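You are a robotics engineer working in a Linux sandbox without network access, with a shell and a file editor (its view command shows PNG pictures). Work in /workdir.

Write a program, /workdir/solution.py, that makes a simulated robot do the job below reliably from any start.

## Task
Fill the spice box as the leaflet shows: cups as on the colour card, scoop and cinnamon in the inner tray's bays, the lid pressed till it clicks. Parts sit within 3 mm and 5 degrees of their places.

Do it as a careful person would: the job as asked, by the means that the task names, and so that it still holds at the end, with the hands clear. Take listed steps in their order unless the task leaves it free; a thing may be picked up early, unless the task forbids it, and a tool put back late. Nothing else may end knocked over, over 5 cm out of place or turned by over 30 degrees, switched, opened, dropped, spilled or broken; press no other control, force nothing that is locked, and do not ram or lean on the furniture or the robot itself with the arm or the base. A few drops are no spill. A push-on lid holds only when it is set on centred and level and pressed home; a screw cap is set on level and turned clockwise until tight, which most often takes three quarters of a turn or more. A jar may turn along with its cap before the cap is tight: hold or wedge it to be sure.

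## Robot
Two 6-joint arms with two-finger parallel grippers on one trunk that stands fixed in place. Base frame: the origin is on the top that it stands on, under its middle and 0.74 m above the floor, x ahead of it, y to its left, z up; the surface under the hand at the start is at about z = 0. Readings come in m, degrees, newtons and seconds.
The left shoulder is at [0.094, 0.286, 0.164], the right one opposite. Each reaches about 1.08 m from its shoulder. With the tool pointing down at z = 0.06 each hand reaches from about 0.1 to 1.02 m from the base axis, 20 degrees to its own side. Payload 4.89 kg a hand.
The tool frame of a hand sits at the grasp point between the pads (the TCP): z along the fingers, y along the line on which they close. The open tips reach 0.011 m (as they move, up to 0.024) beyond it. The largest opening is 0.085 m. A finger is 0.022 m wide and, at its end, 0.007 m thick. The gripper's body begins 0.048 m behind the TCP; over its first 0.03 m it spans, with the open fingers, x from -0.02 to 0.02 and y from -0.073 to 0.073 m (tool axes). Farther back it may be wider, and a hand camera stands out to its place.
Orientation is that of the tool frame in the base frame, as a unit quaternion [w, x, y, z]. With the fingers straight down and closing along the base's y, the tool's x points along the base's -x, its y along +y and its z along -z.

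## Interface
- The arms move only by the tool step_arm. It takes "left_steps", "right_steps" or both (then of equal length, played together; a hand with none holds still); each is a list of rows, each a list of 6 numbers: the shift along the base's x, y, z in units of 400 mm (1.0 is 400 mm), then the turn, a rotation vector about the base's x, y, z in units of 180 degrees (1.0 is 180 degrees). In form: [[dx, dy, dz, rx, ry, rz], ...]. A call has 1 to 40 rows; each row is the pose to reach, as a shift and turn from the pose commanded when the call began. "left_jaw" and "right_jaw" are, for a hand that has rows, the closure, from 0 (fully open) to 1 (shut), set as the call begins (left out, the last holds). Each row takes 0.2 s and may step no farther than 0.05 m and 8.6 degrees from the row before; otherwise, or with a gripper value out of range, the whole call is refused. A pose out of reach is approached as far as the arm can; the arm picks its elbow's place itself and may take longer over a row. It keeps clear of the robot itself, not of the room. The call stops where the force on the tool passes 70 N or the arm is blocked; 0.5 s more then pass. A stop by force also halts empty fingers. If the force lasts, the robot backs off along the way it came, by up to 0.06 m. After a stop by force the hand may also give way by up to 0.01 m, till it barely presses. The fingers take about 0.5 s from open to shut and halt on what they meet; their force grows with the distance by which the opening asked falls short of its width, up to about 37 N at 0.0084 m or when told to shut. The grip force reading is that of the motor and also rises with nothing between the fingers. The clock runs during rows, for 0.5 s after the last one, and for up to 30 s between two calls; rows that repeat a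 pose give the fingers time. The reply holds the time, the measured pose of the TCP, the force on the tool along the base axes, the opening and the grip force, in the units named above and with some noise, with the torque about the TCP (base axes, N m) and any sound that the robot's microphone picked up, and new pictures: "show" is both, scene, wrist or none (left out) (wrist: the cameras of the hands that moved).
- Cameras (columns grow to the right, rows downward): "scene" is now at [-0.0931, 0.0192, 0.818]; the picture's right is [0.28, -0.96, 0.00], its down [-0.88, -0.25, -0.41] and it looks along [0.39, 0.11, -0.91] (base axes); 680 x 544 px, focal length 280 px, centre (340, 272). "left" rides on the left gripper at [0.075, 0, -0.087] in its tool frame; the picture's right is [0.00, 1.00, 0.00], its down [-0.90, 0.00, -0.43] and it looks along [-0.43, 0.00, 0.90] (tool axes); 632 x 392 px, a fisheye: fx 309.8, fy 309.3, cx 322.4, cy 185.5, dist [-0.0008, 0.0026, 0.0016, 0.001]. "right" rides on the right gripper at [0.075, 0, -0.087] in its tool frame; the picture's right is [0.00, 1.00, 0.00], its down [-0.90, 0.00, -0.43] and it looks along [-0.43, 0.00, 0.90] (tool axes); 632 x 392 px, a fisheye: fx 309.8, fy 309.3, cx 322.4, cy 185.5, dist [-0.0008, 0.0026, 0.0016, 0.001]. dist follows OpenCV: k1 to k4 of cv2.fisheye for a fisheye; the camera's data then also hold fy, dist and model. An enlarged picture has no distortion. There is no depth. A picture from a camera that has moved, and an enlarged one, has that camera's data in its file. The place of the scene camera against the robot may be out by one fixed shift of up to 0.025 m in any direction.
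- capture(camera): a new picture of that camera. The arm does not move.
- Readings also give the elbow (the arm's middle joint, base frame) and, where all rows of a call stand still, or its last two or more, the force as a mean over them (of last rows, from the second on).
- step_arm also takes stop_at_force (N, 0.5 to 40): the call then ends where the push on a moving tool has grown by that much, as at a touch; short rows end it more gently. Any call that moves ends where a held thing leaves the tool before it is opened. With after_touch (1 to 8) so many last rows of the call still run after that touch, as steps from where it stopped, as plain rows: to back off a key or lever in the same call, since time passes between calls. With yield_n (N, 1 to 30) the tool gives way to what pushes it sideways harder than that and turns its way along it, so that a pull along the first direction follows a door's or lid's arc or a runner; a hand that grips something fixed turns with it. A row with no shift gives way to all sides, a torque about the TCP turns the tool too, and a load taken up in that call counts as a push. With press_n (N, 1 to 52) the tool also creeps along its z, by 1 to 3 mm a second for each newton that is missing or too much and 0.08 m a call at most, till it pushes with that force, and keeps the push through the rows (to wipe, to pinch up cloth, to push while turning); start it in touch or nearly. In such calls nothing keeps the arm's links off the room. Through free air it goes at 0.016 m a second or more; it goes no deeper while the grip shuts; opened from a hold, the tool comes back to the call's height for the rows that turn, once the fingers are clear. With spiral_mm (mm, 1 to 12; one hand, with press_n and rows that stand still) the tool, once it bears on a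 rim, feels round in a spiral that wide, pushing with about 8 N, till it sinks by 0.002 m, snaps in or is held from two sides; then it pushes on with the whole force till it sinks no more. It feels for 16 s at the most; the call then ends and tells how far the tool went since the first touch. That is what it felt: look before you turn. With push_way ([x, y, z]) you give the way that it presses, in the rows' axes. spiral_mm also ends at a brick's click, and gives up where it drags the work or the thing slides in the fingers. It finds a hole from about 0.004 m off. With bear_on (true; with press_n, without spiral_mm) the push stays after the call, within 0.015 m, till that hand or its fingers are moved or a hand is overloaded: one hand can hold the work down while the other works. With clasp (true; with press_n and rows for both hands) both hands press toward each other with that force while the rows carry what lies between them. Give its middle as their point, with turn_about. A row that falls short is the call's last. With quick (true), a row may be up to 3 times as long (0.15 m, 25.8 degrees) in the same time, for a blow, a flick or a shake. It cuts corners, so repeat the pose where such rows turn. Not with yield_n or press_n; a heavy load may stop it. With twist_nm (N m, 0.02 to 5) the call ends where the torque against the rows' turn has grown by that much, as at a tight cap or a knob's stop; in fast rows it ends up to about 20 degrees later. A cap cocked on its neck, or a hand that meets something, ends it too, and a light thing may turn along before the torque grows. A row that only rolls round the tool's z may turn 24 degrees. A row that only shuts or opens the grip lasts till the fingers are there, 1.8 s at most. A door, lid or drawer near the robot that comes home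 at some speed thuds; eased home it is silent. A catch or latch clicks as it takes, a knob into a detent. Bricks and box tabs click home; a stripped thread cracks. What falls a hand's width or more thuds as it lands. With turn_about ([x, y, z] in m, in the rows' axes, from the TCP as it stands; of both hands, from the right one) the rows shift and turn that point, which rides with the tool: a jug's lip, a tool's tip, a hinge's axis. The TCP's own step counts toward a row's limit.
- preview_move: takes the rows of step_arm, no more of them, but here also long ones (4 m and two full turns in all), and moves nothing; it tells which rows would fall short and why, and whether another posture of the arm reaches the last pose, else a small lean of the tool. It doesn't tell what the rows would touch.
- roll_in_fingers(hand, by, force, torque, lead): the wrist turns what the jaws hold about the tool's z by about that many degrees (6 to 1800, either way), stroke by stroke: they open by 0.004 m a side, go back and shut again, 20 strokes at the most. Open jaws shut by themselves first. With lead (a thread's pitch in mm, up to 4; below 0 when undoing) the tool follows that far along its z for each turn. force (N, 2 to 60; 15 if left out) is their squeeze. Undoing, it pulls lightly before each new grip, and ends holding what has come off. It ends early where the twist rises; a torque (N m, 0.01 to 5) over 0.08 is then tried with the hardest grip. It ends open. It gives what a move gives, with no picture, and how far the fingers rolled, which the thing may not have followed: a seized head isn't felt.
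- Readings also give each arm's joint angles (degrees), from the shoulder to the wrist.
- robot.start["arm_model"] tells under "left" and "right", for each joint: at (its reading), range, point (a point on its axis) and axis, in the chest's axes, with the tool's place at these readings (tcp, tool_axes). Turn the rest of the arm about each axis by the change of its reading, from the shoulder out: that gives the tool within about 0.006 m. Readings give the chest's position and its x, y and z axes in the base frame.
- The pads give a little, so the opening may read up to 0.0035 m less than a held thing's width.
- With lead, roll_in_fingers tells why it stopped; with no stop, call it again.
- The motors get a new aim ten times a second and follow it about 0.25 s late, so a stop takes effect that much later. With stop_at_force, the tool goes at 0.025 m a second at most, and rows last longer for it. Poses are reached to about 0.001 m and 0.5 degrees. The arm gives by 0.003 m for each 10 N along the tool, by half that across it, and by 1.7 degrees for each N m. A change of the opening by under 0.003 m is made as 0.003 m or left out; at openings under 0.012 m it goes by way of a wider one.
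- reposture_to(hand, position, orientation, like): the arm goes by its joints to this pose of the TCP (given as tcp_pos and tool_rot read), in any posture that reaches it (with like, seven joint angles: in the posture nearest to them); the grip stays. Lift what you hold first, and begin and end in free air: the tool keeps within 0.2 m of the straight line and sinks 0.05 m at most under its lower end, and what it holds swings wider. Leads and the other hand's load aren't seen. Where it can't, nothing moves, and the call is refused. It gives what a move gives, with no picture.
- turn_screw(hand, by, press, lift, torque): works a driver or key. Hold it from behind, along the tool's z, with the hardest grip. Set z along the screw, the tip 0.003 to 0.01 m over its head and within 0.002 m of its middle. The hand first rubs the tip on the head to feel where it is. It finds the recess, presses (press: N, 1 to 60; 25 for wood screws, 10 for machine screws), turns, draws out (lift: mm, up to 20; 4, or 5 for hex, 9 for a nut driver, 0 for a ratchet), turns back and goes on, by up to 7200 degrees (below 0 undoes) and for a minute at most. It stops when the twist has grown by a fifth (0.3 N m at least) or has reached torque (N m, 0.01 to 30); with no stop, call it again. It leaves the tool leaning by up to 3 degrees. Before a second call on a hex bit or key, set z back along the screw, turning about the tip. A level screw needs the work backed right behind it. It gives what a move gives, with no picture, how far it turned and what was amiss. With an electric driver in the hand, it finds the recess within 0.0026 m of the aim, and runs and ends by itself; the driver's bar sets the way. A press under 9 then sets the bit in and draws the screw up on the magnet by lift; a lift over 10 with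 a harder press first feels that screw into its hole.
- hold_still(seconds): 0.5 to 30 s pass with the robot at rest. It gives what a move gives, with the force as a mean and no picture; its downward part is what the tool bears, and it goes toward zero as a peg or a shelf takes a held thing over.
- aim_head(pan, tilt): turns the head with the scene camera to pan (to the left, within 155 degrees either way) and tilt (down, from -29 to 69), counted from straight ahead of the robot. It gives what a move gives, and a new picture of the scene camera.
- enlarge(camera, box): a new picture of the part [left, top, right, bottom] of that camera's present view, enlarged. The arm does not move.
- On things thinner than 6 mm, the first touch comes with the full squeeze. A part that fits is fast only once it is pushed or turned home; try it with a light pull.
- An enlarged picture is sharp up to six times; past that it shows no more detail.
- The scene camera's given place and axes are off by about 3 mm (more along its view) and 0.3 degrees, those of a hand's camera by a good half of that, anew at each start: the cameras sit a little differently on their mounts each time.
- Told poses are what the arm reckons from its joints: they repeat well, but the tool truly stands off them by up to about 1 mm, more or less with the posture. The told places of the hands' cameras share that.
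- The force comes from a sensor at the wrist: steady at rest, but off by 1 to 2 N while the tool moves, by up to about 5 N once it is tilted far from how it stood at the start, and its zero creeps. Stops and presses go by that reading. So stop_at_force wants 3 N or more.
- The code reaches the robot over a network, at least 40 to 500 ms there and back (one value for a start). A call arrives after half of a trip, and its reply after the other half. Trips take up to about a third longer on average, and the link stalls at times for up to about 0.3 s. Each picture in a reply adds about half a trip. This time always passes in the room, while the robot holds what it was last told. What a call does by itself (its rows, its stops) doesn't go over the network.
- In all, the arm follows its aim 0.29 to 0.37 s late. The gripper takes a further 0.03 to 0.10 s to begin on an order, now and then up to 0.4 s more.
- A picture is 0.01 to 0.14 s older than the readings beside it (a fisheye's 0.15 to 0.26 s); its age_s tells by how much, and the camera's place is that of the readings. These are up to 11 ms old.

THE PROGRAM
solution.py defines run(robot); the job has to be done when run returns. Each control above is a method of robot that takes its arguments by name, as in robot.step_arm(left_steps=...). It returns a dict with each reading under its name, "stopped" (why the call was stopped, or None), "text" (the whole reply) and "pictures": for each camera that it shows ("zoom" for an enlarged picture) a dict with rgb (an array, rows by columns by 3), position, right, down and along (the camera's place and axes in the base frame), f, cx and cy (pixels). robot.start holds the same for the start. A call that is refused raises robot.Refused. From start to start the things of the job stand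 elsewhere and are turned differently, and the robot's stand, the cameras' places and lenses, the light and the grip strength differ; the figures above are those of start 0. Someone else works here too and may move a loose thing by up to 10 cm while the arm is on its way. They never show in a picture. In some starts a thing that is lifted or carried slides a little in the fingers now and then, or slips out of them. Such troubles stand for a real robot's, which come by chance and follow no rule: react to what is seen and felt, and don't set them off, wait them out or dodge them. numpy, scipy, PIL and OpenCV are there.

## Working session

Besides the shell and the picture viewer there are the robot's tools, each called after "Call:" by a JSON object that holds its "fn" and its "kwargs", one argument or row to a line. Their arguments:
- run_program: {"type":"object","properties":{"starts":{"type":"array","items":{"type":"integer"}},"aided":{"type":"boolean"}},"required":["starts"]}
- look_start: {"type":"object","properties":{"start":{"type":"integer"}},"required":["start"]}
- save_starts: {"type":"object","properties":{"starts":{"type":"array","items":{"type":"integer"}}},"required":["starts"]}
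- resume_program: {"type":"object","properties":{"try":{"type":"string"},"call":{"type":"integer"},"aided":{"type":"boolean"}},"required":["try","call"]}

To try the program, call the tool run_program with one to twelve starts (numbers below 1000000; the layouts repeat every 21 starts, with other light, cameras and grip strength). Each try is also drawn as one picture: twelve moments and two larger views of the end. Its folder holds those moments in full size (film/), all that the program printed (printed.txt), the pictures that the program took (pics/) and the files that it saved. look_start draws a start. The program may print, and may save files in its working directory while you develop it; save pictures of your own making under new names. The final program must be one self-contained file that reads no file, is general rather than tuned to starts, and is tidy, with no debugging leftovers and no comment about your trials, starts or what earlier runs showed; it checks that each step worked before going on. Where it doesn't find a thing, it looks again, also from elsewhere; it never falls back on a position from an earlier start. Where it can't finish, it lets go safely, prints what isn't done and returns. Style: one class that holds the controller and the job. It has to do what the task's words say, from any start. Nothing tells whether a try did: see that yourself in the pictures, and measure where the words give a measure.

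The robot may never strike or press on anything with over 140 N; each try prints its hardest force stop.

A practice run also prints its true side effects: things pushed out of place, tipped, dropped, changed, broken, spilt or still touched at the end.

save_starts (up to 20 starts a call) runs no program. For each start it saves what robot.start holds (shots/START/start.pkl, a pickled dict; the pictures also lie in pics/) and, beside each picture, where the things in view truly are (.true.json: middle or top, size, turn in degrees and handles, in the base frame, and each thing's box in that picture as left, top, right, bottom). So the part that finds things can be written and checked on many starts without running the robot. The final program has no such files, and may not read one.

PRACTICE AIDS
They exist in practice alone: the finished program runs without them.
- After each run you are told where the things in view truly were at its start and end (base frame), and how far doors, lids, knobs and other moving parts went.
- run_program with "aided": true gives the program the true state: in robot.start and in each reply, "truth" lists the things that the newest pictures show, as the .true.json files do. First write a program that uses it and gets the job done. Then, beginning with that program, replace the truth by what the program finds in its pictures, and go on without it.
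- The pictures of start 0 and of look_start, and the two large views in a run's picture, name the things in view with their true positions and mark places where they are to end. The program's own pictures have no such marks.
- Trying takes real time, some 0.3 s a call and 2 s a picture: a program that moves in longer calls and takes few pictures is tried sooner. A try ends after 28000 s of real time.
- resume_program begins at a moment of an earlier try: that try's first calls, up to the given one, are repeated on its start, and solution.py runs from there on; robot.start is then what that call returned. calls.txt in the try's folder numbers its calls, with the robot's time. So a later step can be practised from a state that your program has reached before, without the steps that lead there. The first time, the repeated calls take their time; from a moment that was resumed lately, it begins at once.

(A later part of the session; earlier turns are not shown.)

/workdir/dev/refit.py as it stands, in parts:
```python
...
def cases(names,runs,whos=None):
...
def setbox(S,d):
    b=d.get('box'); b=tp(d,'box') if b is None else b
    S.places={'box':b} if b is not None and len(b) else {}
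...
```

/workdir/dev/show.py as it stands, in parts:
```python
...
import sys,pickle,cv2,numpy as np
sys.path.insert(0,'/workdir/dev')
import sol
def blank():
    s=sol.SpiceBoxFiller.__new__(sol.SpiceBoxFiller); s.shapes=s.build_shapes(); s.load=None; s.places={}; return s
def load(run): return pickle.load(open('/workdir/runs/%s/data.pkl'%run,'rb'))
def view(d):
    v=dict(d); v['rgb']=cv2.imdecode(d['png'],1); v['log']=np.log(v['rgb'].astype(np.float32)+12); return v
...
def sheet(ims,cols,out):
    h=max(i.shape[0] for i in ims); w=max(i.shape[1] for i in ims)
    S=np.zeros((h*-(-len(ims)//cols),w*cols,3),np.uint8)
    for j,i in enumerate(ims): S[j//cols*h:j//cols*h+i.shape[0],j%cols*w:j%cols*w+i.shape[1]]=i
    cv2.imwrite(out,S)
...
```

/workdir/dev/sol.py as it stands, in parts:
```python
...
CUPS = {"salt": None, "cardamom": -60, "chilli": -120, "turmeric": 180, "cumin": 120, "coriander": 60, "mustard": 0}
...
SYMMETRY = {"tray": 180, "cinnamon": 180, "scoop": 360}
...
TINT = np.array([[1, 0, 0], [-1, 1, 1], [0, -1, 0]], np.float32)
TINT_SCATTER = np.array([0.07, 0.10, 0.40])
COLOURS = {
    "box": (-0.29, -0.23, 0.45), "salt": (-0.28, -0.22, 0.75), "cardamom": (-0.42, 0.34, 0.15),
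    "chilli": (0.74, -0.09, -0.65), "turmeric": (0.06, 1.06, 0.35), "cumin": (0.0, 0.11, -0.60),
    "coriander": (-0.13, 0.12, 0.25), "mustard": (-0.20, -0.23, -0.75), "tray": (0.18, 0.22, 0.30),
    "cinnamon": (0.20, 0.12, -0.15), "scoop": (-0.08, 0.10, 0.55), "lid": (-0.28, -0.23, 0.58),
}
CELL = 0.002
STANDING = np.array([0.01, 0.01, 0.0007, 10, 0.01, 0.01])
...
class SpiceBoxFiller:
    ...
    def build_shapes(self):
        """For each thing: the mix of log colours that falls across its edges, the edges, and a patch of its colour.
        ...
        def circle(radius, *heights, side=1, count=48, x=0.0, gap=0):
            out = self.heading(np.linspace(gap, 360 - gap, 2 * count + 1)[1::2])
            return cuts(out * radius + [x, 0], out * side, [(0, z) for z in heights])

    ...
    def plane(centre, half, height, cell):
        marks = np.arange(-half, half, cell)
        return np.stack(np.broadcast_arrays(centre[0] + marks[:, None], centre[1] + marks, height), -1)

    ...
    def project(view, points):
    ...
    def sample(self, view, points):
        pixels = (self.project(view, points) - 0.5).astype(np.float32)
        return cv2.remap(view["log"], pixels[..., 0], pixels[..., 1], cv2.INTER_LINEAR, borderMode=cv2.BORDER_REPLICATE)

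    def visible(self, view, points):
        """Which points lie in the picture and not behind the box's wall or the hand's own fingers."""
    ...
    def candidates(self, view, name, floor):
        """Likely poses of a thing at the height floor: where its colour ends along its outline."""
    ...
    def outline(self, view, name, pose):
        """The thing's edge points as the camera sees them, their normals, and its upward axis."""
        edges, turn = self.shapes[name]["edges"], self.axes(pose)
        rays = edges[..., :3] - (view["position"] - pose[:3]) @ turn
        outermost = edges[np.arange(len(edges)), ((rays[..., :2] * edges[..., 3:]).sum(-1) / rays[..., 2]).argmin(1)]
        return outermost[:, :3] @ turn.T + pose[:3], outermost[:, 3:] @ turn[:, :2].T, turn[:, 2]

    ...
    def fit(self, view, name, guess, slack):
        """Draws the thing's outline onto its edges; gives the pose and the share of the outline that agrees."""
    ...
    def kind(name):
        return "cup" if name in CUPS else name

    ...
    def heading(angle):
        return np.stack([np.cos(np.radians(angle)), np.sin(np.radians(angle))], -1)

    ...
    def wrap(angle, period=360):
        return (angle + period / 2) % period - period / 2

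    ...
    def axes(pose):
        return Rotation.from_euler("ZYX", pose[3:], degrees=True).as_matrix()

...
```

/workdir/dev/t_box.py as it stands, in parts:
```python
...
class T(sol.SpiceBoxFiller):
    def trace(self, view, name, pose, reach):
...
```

```bash
cd /workdir; cat > dev/crop.py <<'E'
# crop.py out name run:id ...   enlarged crops round a thing with the refitted outline (magenta) - left raw, right fit
import sys; sys.path.insert(0,'/workdir/dev')
import show,refit,sol,numpy as np,cv2
S=show.blank(); ims=[]; name=sys.argv[2]; cache={}
for a in sys.argv[3:]:
    r,i=a.split(':'); D=cache.setdefault(r,None) or show.load(r); cache[r]=D; d=D[int(i)]; v=show.view(d); refit.setbox(S,d)
    fs=[f for f in d['fits'] if f[1]==name]; t=refit.tp(d,name)
    g=fs[-1][2] if fs else t*[1,1,1,1,0,0]; p,q=S.fit(v,name,g,sol.STANDING)
    px=S.project(v,S.outline(v,name,p)[0]); c=(px.min(0)+px.max(0))/2; h=.65*np.ptp(px,axis=0).max()+6; k=190/h
    M=np.array([[k,0,190-k*(c[0]-.5)],[0,k,190-k*(c[1]-.5)]]); im=cv2.warpAffine(v['rgb'][...,::-1].copy(),M,(380,380),flags=cv2.INTER_CUBIC)
    im=np.clip(im*(200/np.percentile(im,99.5)),0,255).astype(np.uint8)
    pts,pl,mi,st=S.trace(v,name,p,.0015)
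    for (x,y),m,s_ in zip((S.project(v,pts)-c)*k+190,mi,st): cv2.circle(im,(int(x*16),int(y*16)),20,(0,255,0) if abs(m)<.0009 and s_>.04 else (255,0,255),-1,cv2.LINE_AA,4)
    cv2.putText(im,'%s q%.2f'%(a,q),(4,16),0,.5,(0,0,255),2)
    if t is not None: cv2.putText(im,'%.1f %.1f %.1f %.1fd'%(*(p-t)[:3]*1e3,S.wrap(p[3]-t[3],sol.SYMMETRY.get(name,1))),(4,36),0,.5,(0,0,255),2)
    ims.append(im)
show.sheet(ims,4,sys.argv[1])
E
python dev/crop.py pics/a.png scoop 019_start12:91 019_start12:92 019_start12:93 019_start12:95 019_start12:96 019_start12:98 019_start6:87 019_start6:88 019_start6:89 019_start6:91 017_start2:172 017_start2:174
```

```text
(no output)
```

View /workdir/pics/a.png

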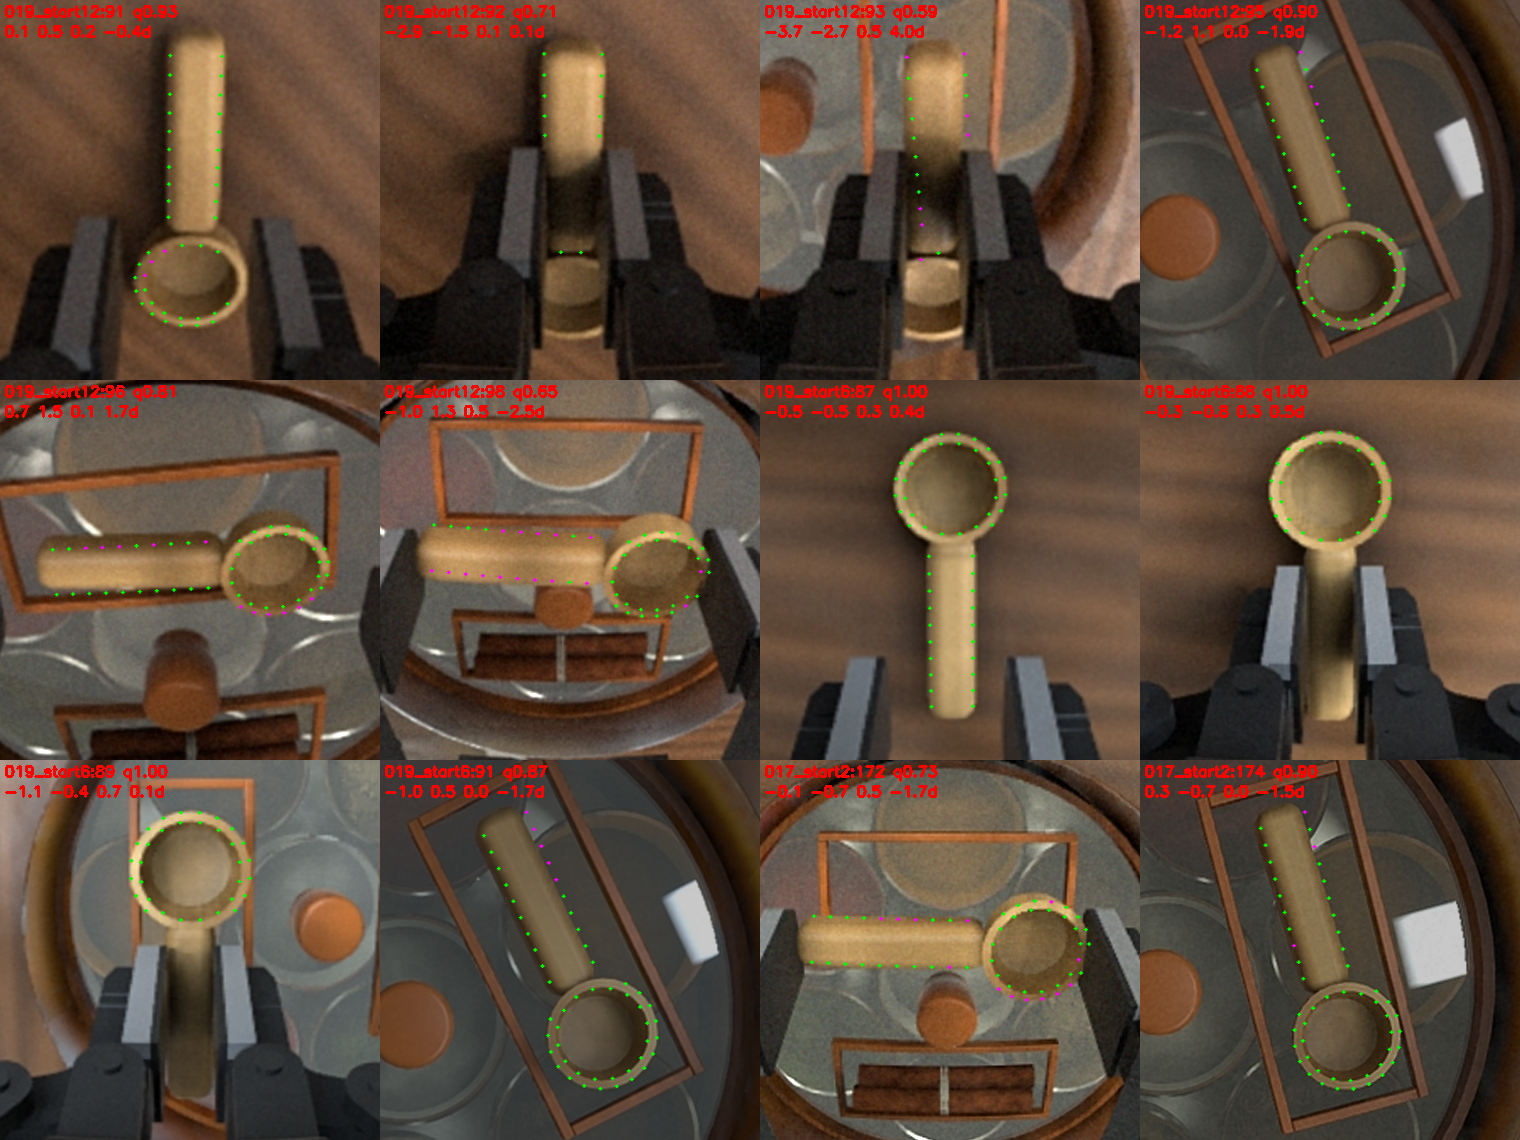

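```bash
cd /workdir; cat > dev/t_cand.py <<'E'
import sys; sys.path.insert(0,'/workdir/dev')
import show,refit,sol,numpy as np,collections,cv2,glob,os,time
from sol import *
from multiprocessing import Pool
class T(sol.SpiceBoxFiller):
    def cand2(self, view, name, floor, eps, scat, radius=None):
        edges = self.shapes[name]["rough"].copy()
        if radius and name in CUPS: edges[:,:2]*=radius/0.0262
        grid = self.plane(view["position"], 0.85 * view["position"][2], floor + np.median(edges[:, 2]), CELL / 2)
        tints = cv2.GaussianBlur(self.sample(view, grid), (0, 0), 1.0) @ TINT / np.float32(scat)
        gx,gy=np.gradient(tints,axis=(0,1)); sl=gx+1j*gy
        f=(sl**2).sum(-1); e=(np.abs(sl)**2).sum(-1)
        f,e=[cv2.GaussianBlur(np.float32(x),(0,0),1.0)[::2,::2] for x in (np.dstack([f.real,f.imag]),e)]
        grid = grid[::2, ::2]
        seen = self.visible(view, grid).astype(np.float32)
        slopes = np.float32(np.moveaxis(f,-1,0)*seen/(e+eps**2))
        size = int(np.hypot(*edges[:, :2].T).max() / CELL) + 4
        best, yaws = np.full(seen.shape, -1.0), np.zeros(seen.shape)
        for yaw in range(0, SYMMETRY.get(name, 1), 6):
            turn = self.axes([0, 0, 0, yaw, 0, 0])[:2, :2]
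            blobs = np.exp(-(np.arange(-size, size + 1) - (edges[:, :2] @ turn.T / CELL)[..., None]) ** 2 / 1.5)
            n=turn @ edges[:, 3:].T; n=(n[0]+1j*n[1])**2
            stencil = np.float32([(blobs[:, 0].T * normal) @ blobs[:, 1] for normal in (n.real,n.imag)])
            weight = np.hypot(*stencil)
            across, along, shown = (cv2.filter2D(image, -1, kernel, borderType=cv2.BORDER_CONSTANT)
                                    for image, kernel in zip((*slopes, seen), (*stencil, weight)))
            score = (across + along) / np.maximum(shown, 0.7 * weight.sum())
            yaws[score > best] = yaw
            best = np.maximum(best, score)
        peaks = sorted(zip(*np.nonzero((best == ndimage.maximum_filter(best, 21)) & (best > 0.1))), key=lambda peak: -best[peak])
        return [np.array([*grid[peak][:2], floor, yaws[peak], best[peak], 0]) for peak in peaks[:25]]
VAR={'e.1':dict(eps=.1,scat=(.07,.1,.4),radius=.027),'e.2':dict(eps=.2,scat=(.07,.1,.4),radius=.027),'b.1':dict(eps=.1,scat=(.1,.2,.25),radius=.027),'b.2':dict(eps=.2,scat=(.1,.2,.25),radius=.027)}
def one(run):
    S=T.__new__(T); S.shapes=S.build_shapes(); out=[]
    for d in show.load(run):
        if d.get('model')!='fisheye' or d['tag'] not in('survey','locate') or d['wood'] is None: continue
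        v=show.view(d); S.places={}; cache={}
        for n in COLOURS:
            t=refit.tp(d,n)
            if t is None or t[2]>.002: continue
            pts=S.outline(v,n,t*[1,1,1,1,0,0])[0]
            if S.visible(v,pts).mean()<.9 or np.abs(t[:2]-v['position'][:2]).max()>.85*v['position'][2]-.03-.06*(n in('box','tray','lid')): continue
            def rank(C):
                for i,c in enumerate(C):
                    if np.hypot(*(c-t)[:2])<.008 and (n not in SYMMETRY or abs(S.wrap(c[3]-t[3],SYMMETRY[n]))<15): return i,c[4]
                return 99,0
            out.append(((n,'colour'),rank(S.candidates(v,n,0))))
            for k,o in VAR.items():
                key=(S.kind(n),k)
                if key not in cache: cache[key]=S.cand2(v,n,0,**o)
                out.append(((n,k),rank(cache[key])))
    return out
if __name__=='__main__':
    A=collections.defaultdict(list)
    for o in Pool(2).map(one,[os.path.basename(p) for p in glob.glob('/workdir/runs/019*')]):
        for k,x in o: A[k].append(x)
    for k in sorted(A): a=np.array(A[k]); print(k,len(a),'top1 %.2f top5 %.2f top10 %.2f'%tuple((a[:,0]<m).mean() for m in (1,5,10)),'score min %.2f p10 %.2f med %.2f'%(a[:,1].min(),np.percentile(a[:,1],10),np.median(a[:,1])))
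E
time OMP_NUM_THREADS=1 python dev/t_cand.py
```

```text
('box', 'b.1') 18 top1 1.00 top5 1.00 top10 1.00 score min 0.53 p10 0.66 med 0.84
('box', 'b.2') 18 top1 1.00 top5 1.00 top10 1.00 score min 0.48 p10 0.54 med 0.73
('box', 'colour') 18 top1 0.83 top5 0.83 top10 0.83 score min 0.00 p10 0.00 med 0.00
('box', 'e.1') 18 top1 1.00 top5 1.00 top10 1.00 score min 0.55 p10 0.68 med 0.87
('box', 'e.2') 18 top1 1.00 top5 1.00 top10 1.00 score min 0.52 p10 0.59 med 0.78
('cardamom', 'b.1') 17 top1 0.53 top5 1.00 top10 1.00 score min 0.88 p10 0.90 med 0.90
('cardamom', 'b.2') 17 top1 0.24 top5 0.94 top10 0.94 score min 0.00 p10 0.83 med 0.85
('cardamom', 'colour') 17 top1 1.00 top5 1.00 top10 1.00 score min 0.00 p10 0.00 med 0.00
('cardamom', 'e.1') 17 top1 0.76 top5 1.00 top10 1.00 score min 0.90 p10 0.91 med 0.93
('cardamom', 'e.2') 17 top1 0.59 top5 1.00 top10 1.00 score min 0.87 p10 0.88 med 0.90
('chilli', 'b.1') 26 top1 0.73 top5 0.96 top10 0.96 score min 0.00 p10 0.89 med 0.92
('chilli', 'b.2') 26 top1 0.88 top5 0.96 top10 0.96 score min 0.00 p10 0.86 med 0.89
('chilli', 'colour') 26 top1 0.96 top5 0.96 top10 0.96 score min 0.00 p10 0.00 med 0.00
('chilli', 'e.1') 26 top1 0.50 top5 0.96 top10 0.96 score min 0.00 p10 0.90 med 0.93
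('chilli', 'e.2') 26 top1 0.69 top5 0.96 top10 0.96 score min 0.00 p10 0.87 med 0.91
('cinnamon', 'b.1') 37 top1 0.65 top5 0.92 top10 0.95 score min 0.00 p10 0.48 med 0.60
('cinnamon', 'b.2') 37 top1 0.51 top5 0.86 top10 0.92 score min 0.00 p10 0.38 med 0.54
('cinnamon', 'colour') 37 top1 0.89 top5 0.97 top10 0.97 score min 0.00 p10 0.00 med 0.00
('cinnamon', 'e.1') 37 top1 0.78 top5 0.92 top10 0.95 score min 0.00 p10 0.48 med 0.64
('cinnamon', 'e.2') 37 top1 0.73 top5 0.89 top10 0.92 score min 0.00 p10 0.40 med 0.58
('coriander', 'b.1') 23 top1 0.00 top5 0.91 top10 0.96 score min 0.00 p10 0.76 med 0.80
('coriander', 'b.2') 23 top1 0.00 top5 0.87 top10 0.96 score min 0.00 p10 0.66 med 0.71
('coriander', 'colour') 23 top1 0.91 top5 0.91 top10 0.91 score min 0.00 p10 0.00 med 0.00
('coriander', 'e.1') 23 top1 0.09 top5 0.96 top10 0.96 score min 0.00 p10 0.80 med 0.84
('coriander', 'e.2') 23 top1 0.00 top5 0.91 top10 0.96 score min 0.00 p10 0.72 med 0.77
('cumin', 'b.1') 25 top1 0.20 top5 0.88 top10 0.92 score min 0.00 p10 0.60 med 0.84
('cumin', 'b.2') 25 top1 0.16 top5 0.88 top10 0.96 score min 0.00 p10 0.56 med 0.79
('cumin', 'colour') 25 top1 0.28 top5 0.56 top10 0.56 score min 0.00 p10 0.00 med 0.00
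('cumin', 'e.1') 25 top1 0.08 top5 0.84 top10 0.92 score min 0.00 p10 0.59 med 0.82
('cumin', 'e.2') 25 top1 0.08 top5 0.88 top10 0.96 score min 0.00 p10 0.55 med 0.77
('lid', 'b.1') 16 top1 1.00 top5 1.00 top10 1.00 score min 0.83 p10 0.84 med 0.86
('lid', 'b.2') 16 top1 1.00 top5 1.00 top10 1.00 score min 0.69 p10 0.70 med 0.73
('lid', 'colour') 16 top1 0.94 top5 0.94 top10 0.94 score min 0.00 p10 0.00 med 0.00
('lid', 'e.1') 16 top1 1.00 top5 1.00 top10 1.00 score min 0.76 p10 0.79 med 0.82
('lid', 'e.2') 16 top1 1.00 top5 1.00 top10 1.00 score min 0.64 p10 0.65 med 0.69
('mustard', 'b.1') 18 top1 0.28 top5 0.83 top10 0.89 score min 0.00 p10 0.36 med 0.89
('mustard', 'b.2') 18 top1 0.33 top5 0.83 top10 0.89 score min 0.00 p10 0.34 med 0.85
('mustard', 'colour') 18 top1 0.83 top5 0.83 top10 0.83 score min 0.00 p10 0.00 med 0.00
('mustard', 'e.1') 18 top1 0.17 top5 0.83 top10 0.89 score min 0.00 p10 0.33 med 0.88
('mustard', 'e.2') 18 top1 0.11 top5 0.83 top10 0.89 score min 0.00 p10 0.31 med 0.83
('salt', 'b.1') 22 top1 0.05 top5 1.00 top10 1.00 score min 0.42 p10 0.83 med 0.87
('salt', 'b.2') 22 top1 0.05 top5 1.00 top10 1.00 score min 0.39 p10 0.72 med 0.78
('salt', 'colour') 22 top1 0.95 top5 1.00 top10 1.00 score min 0.00 p10 0.00 med 0.00
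('salt', 'e.1') 22 top1 0.14 top5 1.00 top10 1.00 score min 0.41 p10 0.84 med 0.89
('salt', 'e.2') 22 top1 0.09 top5 1.00 top10 1.00 score min 0.38 p10 0.75 med 0.81
('scoop', 'b.1') 33 top1 0.85 top5 0.85 top10 0.85 score min 0.00 p10 0.00 med 0.85
('scoop', 'b.2') 33 top1 0.85 top5 0.85 top10 0.88 score min 0.00 p10 0.09 med 0.76
('scoop', 'colour') 33 top1 0.85 top5 0.88 top10 0.88 score min 0.00 p10 0.00 med 0.00
('scoop', 'e.1') 33 top1 0.85 top5 0.85 top10 0.88 score min 0.00 p10 0.09 med 0.82
('scoop', 'e.2') 33 top1 0.70 top5 0.85 top10 0.88 score min 0.00 p10 0.08 med 0.70
('tray', 'b.1') 16 top1 1.00 top5 1.00 top10 1.00 score min 0.32 p10 0.87 med 0.90
('tray', 'b.2') 16 top1 1.00 top5 1.00 top10 1.00 score min 0.28 p10 0.76 med 0.80
('tray', 'colour') 16 top1 0.94 top5 0.94 top10 0.94 score min 0.00 p10 0.00 med 0.00
('tray', 'e.1') 16 top1 1.00 top5 1.00 top10 1.00 score min 0.32 p10 0.87 med 0.92
('tray', 'e.2') 16 top1 1.00 top5 1.00 top10 1.00 score min 0.30 p10 0.81 med 0.85
('turmeric', 'b.1') 19 top1 0.32 top5 0.95 top10 1.00 score min 0.83 p10 0.85 med 0.89
('turmeric', 'b.2') 19 top1 0.21 top5 0.95 top10 1.00 score min 0.77 p10 0.79 med 0.85
('turmeric', 'colour') 19 top1 1.00 top5 1.00 top10 1.00 score min 0.00 p10 0.00 med 0.00
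('turmeric', 'e.1') 19 top1 0.53 top5 1.00 top10 1.00 score min 0.86 p10 0.88 med 0.91
('turmeric', 'e.2') 19 top1 0.42 top5 1.00 top10 1.00 score min 0.82 p10 0.84 med 0.89
real	3m9.222s
user	5m29.921s
sys	0m9.290s
```

```bash
cd /workdir; cat > dev/t_col.py <<'E'
import sys; sys.path.insert(0,'/workdir/dev')
import show,refit,sol,numpy as np,collections,cv2,glob,os,pickle
from sol import *
from multiprocessing import Pool
def one(run):
    S=show.blank(); out=[]
    for d in show.load(run):
        if d['tag'] not in('survey','locate','find') or d['wood'] is None: continue
        v=show.view(d); refit.setbox(S,d); b=refit.tp(d,'box'); S.places={'box':b} if b is not None else {}
        for n in COLOURS:
            t=refit.tp(d,n)
            if t is None or t[2]>.002 or np.abs(t[:2]-v['position'][:2]).max()>.85*v['position'][2]-.02: continue
            t=t*[1,1,1,1,0,0]; p,q=S.fit(v,n,t,STANDING)
            if q<.6: continue
            pts=S.shapes[n]['patch']@S.axes(p).T+p[:3]; vis=S.visible(v,pts)
            if vis.mean()<.9: continue
            c=S.sample(v,pts[None])[0][vis]@TINT
            out.append((run,d['id'],n,d.get('model')=='fisheye',np.median(c,0)-v['wood'],v['wood'],np.degrees(np.arctan2(np.hypot(*(t-np.r_[v['position'],0,0,0])[:2]),v['position'][2]))))
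    return out
if __name__=='__main__':
    R=[x for o in Pool(2).map(one,[os.path.basename(p) for g in sys.argv[1:] for p in glob.glob('/workdir/runs/'+g)]) for x in o]
    pickle.dump(R,open('/tmp/col.pkl','wb')); np.set_printoptions(precision=2,suppress=True,linewidth=200)
    for n in COLOURS:
        for fish in (0,1):
            a=np.array([r[4] for r in R if r[2]==n and r[3]==fish])
            u=np.array([np.linalg.norm((a-COLOURS[m])/TINT_SCATTER,axis=1) for m in COLOURS]); i=list(COLOURS).index(n)
            oth=np.min([u[list(COLOURS).index(m)] for m in CUPS if m!=n],0)
            print('%-10s'%n,fish,'%3d'%len(a),'mean',a.mean(0),'sd',a.std(0),'min',a.min(0),'max',a.max(0),'miss max %.1f'%u[i].max(),'margin min %.1f'%(oth-u[i]).min() if n in CUPS else '')
    w=np.array([r[5] for r in R]); print('wood',w.mean(0),w.std(0),w.min(0),w.max(0))
E
time OMP_NUM_THREADS=1 python dev/t_col.py '019*' '017*'
```

```text
box        0  10 mean [-0.3  -0.26  0.34] sd [0.01 0.01 0.1 ] min [-0.32 -0.27  0.16] max [-0.28 -0.24  0.53] miss max 0.7 
box        1  25 mean [-0.28 -0.23  0.19] sd [0.07 0.05 0.1 ] min [-0.32 -0.27 -0.11] max [0.05 0.01 0.4 ] miss max 5.6 
salt       0  18 mean [-0.28 -0.22  0.83] sd [0.01 0.01 0.07] min [-0.3  -0.24  0.73] max [-0.26 -0.19  0.95] miss max 0.5 margin min 3.5
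salt       1  17 mean [-0.28 -0.22  0.71] sd [0.01 0.01 0.08] min [-0.29 -0.24  0.56] max [-0.27 -0.19  0.83] miss max 0.5 margin min 3.0
cardamom   0  17 mean [-0.41  0.35  0.16] sd [0.01 0.02 0.17] min [-0.43  0.3  -0.1 ] max [-0.4   0.38  0.51] miss max 1.0 margin min 3.7
cardamom   1  23 mean [-0.41  0.34  0.08] sd [0.01 0.02 0.11] min [-0.43  0.3  -0.11] max [-0.39  0.39  0.31] miss max 0.7 margin min 3.9
chilli     0  12 mean [ 0.76 -0.1  -0.59] sd [0.01 0.02 0.09] min [ 0.74 -0.13 -0.83] max [ 0.78 -0.06 -0.47] miss max 0.7 margin min 10.3
chilli     1  35 mean [ 0.73 -0.1  -0.62] sd [0.01 0.02 0.09] min [ 0.7  -0.13 -0.87] max [ 0.77 -0.07 -0.51] miss max 0.6 margin min 9.7
turmeric   0  14 mean [0.06 1.07 0.4 ] sd [0.01 0.03 0.11] min [0.04 1.02 0.2 ] max [0.07 1.11 0.64] miss max 0.7 margin min 8.9
turmeric   1  24 mean [0.06 1.04 0.33] sd [0.01 0.04 0.12] min [0.04 0.96 0.05] max [0.12 1.15 0.53] miss max 1.3 margin min 7.7
cumin      0  18 mean [-0.    0.09 -0.25] sd [0.01 0.03 0.09] min [-0.03  0.03 -0.43] max [ 0.01  0.13 -0.04] miss max 1.4 margin min 0.6
cumin      1  26 mean [ 0.01  0.1  -0.33] sd [0.01 0.02 0.07] min [-0.03  0.04 -0.5 ] max [ 0.02  0.13 -0.23] miss max 1.2 margin min 0.8
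coriander  0  20 mean [-0.13  0.13  0.36] sd [0.01 0.01 0.13] min [-0.14  0.11 -0.09] max [-0.11  0.14  0.5 ] miss max 0.9 margin min 1.2
coriander  1  37 mean [-0.13  0.12  0.24] sd [0.01 0.01 0.11] min [-0.15  0.1  -0.03] max [-0.11  0.15  0.39] miss max 0.7 margin min 1.7
mustard    0  13 mean [-0.2  -0.22 -0.62] sd [0.01 0.01 0.06] min [-0.22 -0.24 -0.75] max [-0.18 -0.2  -0.54] miss max 0.6 margin min 2.8
mustard    1  36 mean [-0.2  -0.23 -0.74] sd [0.01 0.01 0.11] min [-0.22 -0.26 -1.02] max [-0.18 -0.2  -0.5 ] miss max 0.7 margin min 2.6
tray       0  22 mean [0.12 0.11 0.46] sd [0.07 0.13 0.19] min [ 0.02 -0.06  0.22] max [0.21 0.28 0.83] miss max 3.8 
tray       1  27 mean [0.14 0.14 0.18] sd [0.04 0.08 0.13] min [-0.02 -0.12 -0.05] max [0.21 0.28 0.61] miss max 4.6 
cinnamon   0  28 mean [ 0.21  0.14 -0.07] sd [0.01 0.01 0.1 ] min [ 0.19  0.09 -0.22] max [0.23 0.16 0.18] miss max 0.9 
cinnamon   1  52 mean [ 0.2   0.12 -0.18] sd [0.01 0.02 0.08] min [ 0.15  0.08 -0.38] max [ 0.22  0.15 -0.02] miss max 0.8 
scoop      0  20 mean [-0.07  0.11  0.69] sd [0.02 0.03 0.12] min [-0.11  0.02  0.31] max [-0.03  0.16  0.89] miss max 1.2 
scoop      1  49 mean [-0.08  0.1   0.61] sd [0.02 0.03 0.12] min [-0.11  0.02  0.24] max [-0.01  0.18  0.81] miss max 1.3 
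lid        0  13 mean [-0.29 -0.25  0.58] sd [0.01 0.01 0.07] min [-0.31 -0.27  0.41] max [-0.28 -0.23  0.65] miss max 0.6 
lid        1  23 mean [-0.29 -0.25  0.53] sd [0.01 0.01 0.06] min [-0.31 -0.27  0.46] max [-0.28 -0.23  0.75] miss max 0.7 
wood [0.26 0.25 4.31] [0.03 0.04 0.12] [0.2  0.17 3.94] [0.33 0.33 4.55]
real	0m18.111s
user	0m34.169s
sys	0m0.603s
```

```bash
cd /workdir; cat > dev/t_box.py <<'E'
import sys; sys.path.insert(0,'/workdir/dev')
import show,refit,sol,numpy as np,collections
from scipy import ndimage
from multiprocessing import Pool
class T(sol.SpiceBoxFiller):
    def trace(self, view, name, pose, reach):
        points, normals, up = self.outline(view, name, pose)
        steps = np.arange(-reach - 0.002, reach + 0.0021, 0.0002)
        along = np.cross(normals, up)
        probes = points[:, None] + steps[:, None] * normals[:, None]
        profile = np.mean([self.sample(view, probes + aside * along[:, None]) for aside in (-0.001, 0, 0.001)], 0)
        g=-5*ndimage.gaussian_filter1d(profile,2.5,order=1,axis=1)
        fall=self.fn(g)
        fall *= ((fall > np.roll(fall, 1, 1)) & (fall >= np.roll(fall, -1, 1)) & (fall > 0) & (np.abs(steps) <= reach) & self.visible(view, probes))
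        found = np.arange(len(points)), (fall * np.exp(-(steps / reach) ** 2)).argmax(1)
        planes = np.cross(probes[found] - view["position"], along)
        planes /= np.linalg.norm(planes, axis=1, keepdims=True)
        misses = (planes * (points - view["position"])).sum(1)
        seen = self.visible(view, points)
        return points[seen], planes[seen], misses[seen], fall[found][seen]
m=np.array([-1,0,1.])
FN={'signed':lambda g:g@m,'abs':lambda g:abs(g@m),'norm':lambda g:np.hypot(g@m,.5*g[...,1]),'s+b':lambda g:np.hypot(np.maximum(g@m,0),.4*g[...,1]),'max':lambda g:np.maximum(g@m,-.5*g[...,0])}
def one(run):
    S=T.__new__(T); S.shapes=S.build_shapes(); B=show.blank(); out=[]; rng=np.random.default_rng(0)
    for r,d,v,f in refit.cases(['box'],[run],('inspect',)):
        t=refit.tp(d,'box'); tr=refit.tp(d,'tray'); refit.setbox(S,d); refit.setbox(B,d); tray=tr is not None and tr[2]>.03 and np.hypot(*(tr-t)[:2])<.02
        if not tray:
            last=(f[4]-t)[:2],d['hand']
            if rng.random()<.7: continue
        ref=t*[1,1,1,0,0,0]
        if tray: ref[:2]+=(B.fit(v,'tray',tr*[1,1,1,1,0,0],sol.STANDING)[0]-tr)[:2]
        else: ref[:2]=f[4][:2]
        g=ref+[*rng.normal(0,.0015,2),0,0,0,0]; w=ref+[*.02*S.heading(rng.uniform(0,360)),0,0,0,0]
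        for k,fn in FN.items():
            S.fn=fn; p,q=S.fit(v,'box',g,sol.STANDING); out.append(((tray,k),(*(p-ref)[:3]*1e3,q,S.fit(v,'box',w,sol.STANDING)[1])))
    return out
import glob,os
np.set_printoptions(precision=2,suppress=True,linewidth=200)
A=collections.defaultdict(list)
for o in Pool().map(one,[os.path.basename(p) for p in glob.glob('/workdir/runs/019*')+glob.glob('/workdir/runs/017*')]):
    for k,x in o: A[k].append(x)
for k in sorted(A): a=np.array(A[k]); print(k,len(a),'err mean',a[:,:3].mean(0),'sd',a[:,:3].std(0),'| q min %.2f med %.2f | wrong q max %.2f'%(a[:,3].min(),np.median(a[:,3]),a[:,4].max()))
E
OMP_NUM_THREADS=1 python dev/t_box.py
```

```text
(np.False_, 'abs') 28 err mean [-0.    0.    0.09] sd [0.01 0.01 0.19] | q min 1.00 med 1.00 | wrong q max 0.26
(np.False_, 'max') 28 err mean [-0.    0.    0.09] sd [0.01 0.   0.19] | q min 1.00 med 1.00 | wrong q max 0.28
(np.False_, 'norm') 28 err mean [ 0.01 -0.    0.05] sd [0.02 0.02 0.18] | q min 1.00 med 1.00 | wrong q max 0.35
(np.False_, 's+b') 28 err mean [0.01 0.   0.05] sd [0.02 0.01 0.19] | q min 1.00 med 1.00 | wrong q max 0.33
(np.False_, 'signed') 28 err mean [-0.    0.    0.09] sd [0.01 0.   0.19] | q min 1.00 med 1.00 | wrong q max 0.20
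(np.True_, 'abs') 16 err mean [ 1.31 -0.11 -0.87] sd [0.88 0.28 0.56] | q min 0.67 med 0.75 | wrong q max 0.43
(np.True_, 'max') 16 err mean [ 0.57 -0.03 -0.08] sd [0.38 0.25 0.16] | q min 0.65 med 0.75 | wrong q max 0.38
(np.True_, 'norm') 16 err mean [ 1.1  -0.09 -0.74] sd [0.73 0.28 0.61] | q min 0.67 med 0.77 | wrong q max 0.44
(np.True_, 's+b') 16 err mean [ 0.45 -0.01  0.06] sd [0.29 0.24 0.13] | q min 0.75 med 0.86 | wrong q max 0.39
(np.True_, 'signed') 16 err mean [ 0.67 -0.05 -0.2 ] sd [0.3  0.24 0.13] | q min 0.64 med 0.70 | wrong q max 0.27
```

```bash
cd /workdir; python - <<'E'
import json,glob
for i in range(0,20):
    fs=sorted(glob.glob(f'shots/{i}/**/*scene.true.json',recursive=True))
    T=json.load(open(fs[0])); T=T if isinstance(T,list) else T.get('things',T)
    d={t['name']:t for t in T}
    print(i,[(n.split()[-1],d[n]['yaw']) for n in ('spice box','inner tray','spice box lid','salt cup','colour card','spice box leaflet') if n in d], d['spice box']['centre'])
print(d['spice box'])
E
cat runs/019_start6/printed.txt | tail -30
```

```text
0 [('box', -95.0), ('tray', 11.0), ('lid', -90.0), ('cup', 13.0), ('card', -90.0), ('leaflet', -89.0)] [0.273, 0.119, 0.037]
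1 [('box', -31.0), ('tray', 53.0), ('lid', -90.0), ('cup', 93.0), ('card', -90.0), ('leaflet', -88.0)] [0.146, 0.198, 0.037]
2 [('box', 168.0), ('tray', 85.0), ('lid', -92.0), ('cup', -56.0), ('card', -90.0), ('leaflet', -87.0)] [0.206, 0.13, 0.037]
3 [('box', -88.0), ('tray', -85.0), ('lid', -91.0), ('cup', 177.0), ('card', -90.0), ('leaflet', -92.0)] [0.286, 0.109, 0.037]
4 [('box', -90.0), ('tray', 175.0), ('lid', -94.0), ('cup', 70.0), ('card', -90.0), ('leaflet', -85.0)] [0.298, 0.1, 0.037]
5 [('box', -90.0), ('tray', -89.0), ('lid', -90.0), ('cup', -34.0), ('card', -90.0), ('leaflet', -84.0)] [0.298, 0.05, 0.037]
6 [('box', -93.0), ('tray', 89.0), ('lid', -90.0), ('cup', 112.0), ('card', -90.0), ('leaflet', -88.0)] [0.273, -0.001, 0.037]
7 [('box', 174.0), ('tray', -101.0), ('lid', -99.0), ('cup', -162.0), ('card', -90.0), ('leaflet', -90.0)] [0.222, 0.11, 0.037]
8 [('box', 84.0), ('tray', -13.0), ('lid', -91.0), ('cup', 176.0), ('card', -90.0), ('leaflet', -86.0)] [0.204, 0.045, 0.037]
9 [('box', -102.0), ('tray', -149.0), ('lid', -90.0), ('cup', 133.0), ('card', -90.0), ('leaflet', -89.0)] [0.226, 0.012, 0.037]
10 [('box', 76.0), ('tray', 92.0), ('lid', -92.0), ('cup', 27.0), ('card', -90.0), ('leaflet', -92.0)] [0.19, 0.021, 0.037]
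11 [('box', -90.0), ('tray', -79.0), ('lid', -90.0), ('cup', 159.0), ('card', -90.0), ('leaflet', -86.0)] [0.298, 0.1, 0.037]
12 [('box', -88.0), ('tray', -2.0), ('lid', -90.0), ('cup', 39.0), ('card', -90.0), ('leaflet', -88.0)] [0.292, 0.077, 0.037]
13 [('box', -94.0), ('tray', -99.0), ('lid', -90.0), ('cup', -130.0), ('card', -90.0), ('leaflet', -89.0)] [0.292, 0.069, 0.037]
14 [('box', -90.0), ('tray', 58.0), ('lid', -86.0), ('cup', -115.0), ('card', -90.0), ('leaflet', -97.0)] [0.298, 0.1, 0.037]
15 [('box', -91.0), ('tray', 173.0), ('lid', -90.0), ('cup', -118.0), ('card', -90.0), ('leaflet', -96.0)] [0.237, 0.152, 0.037]
16 [('box', -101.0), ('tray', -20.0), ('lid', -90.0), ('cup', 26.0), ('card', -90.0), ('leaflet', -96.0)] [0.28, 0.027, 0.037]
17 [('box', 3.0), ('tray', -97.0), ('lid', -90.0), ('cup', 154.0), ('card', -90.0), ('leaflet', -88.0)] [0.217, 0.132, 0.037]
18 [('box', -88.0), ('tray', 84.0), ('lid', -90.0), ('cup', 176.0), ('card', -90.0), ('leaflet', -89.0)] [0.293, -0.004, 0.037]
19 [('box', -166.0), ('tray', -112.0), ('lid', -90.0), ('cup', 130.0), ('card', -90.0), ('leaflet', -92.0)] [0.221, 0.023, 0.037]
{'name': 'spice box', 'centre': [0.221, 0.023, 0.037], 'size': [0.186, 0.186, 0.074], 'yaw': -166.0, 'tilt': 0, 'foot_top_z': [0.0, 0.074], 'box': [294, 249, 364, 321]}
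The spice box is filled and its lid has clicked shut.
END tries {'salt': 2, 'coriander': 2, 'lid': 2}
```

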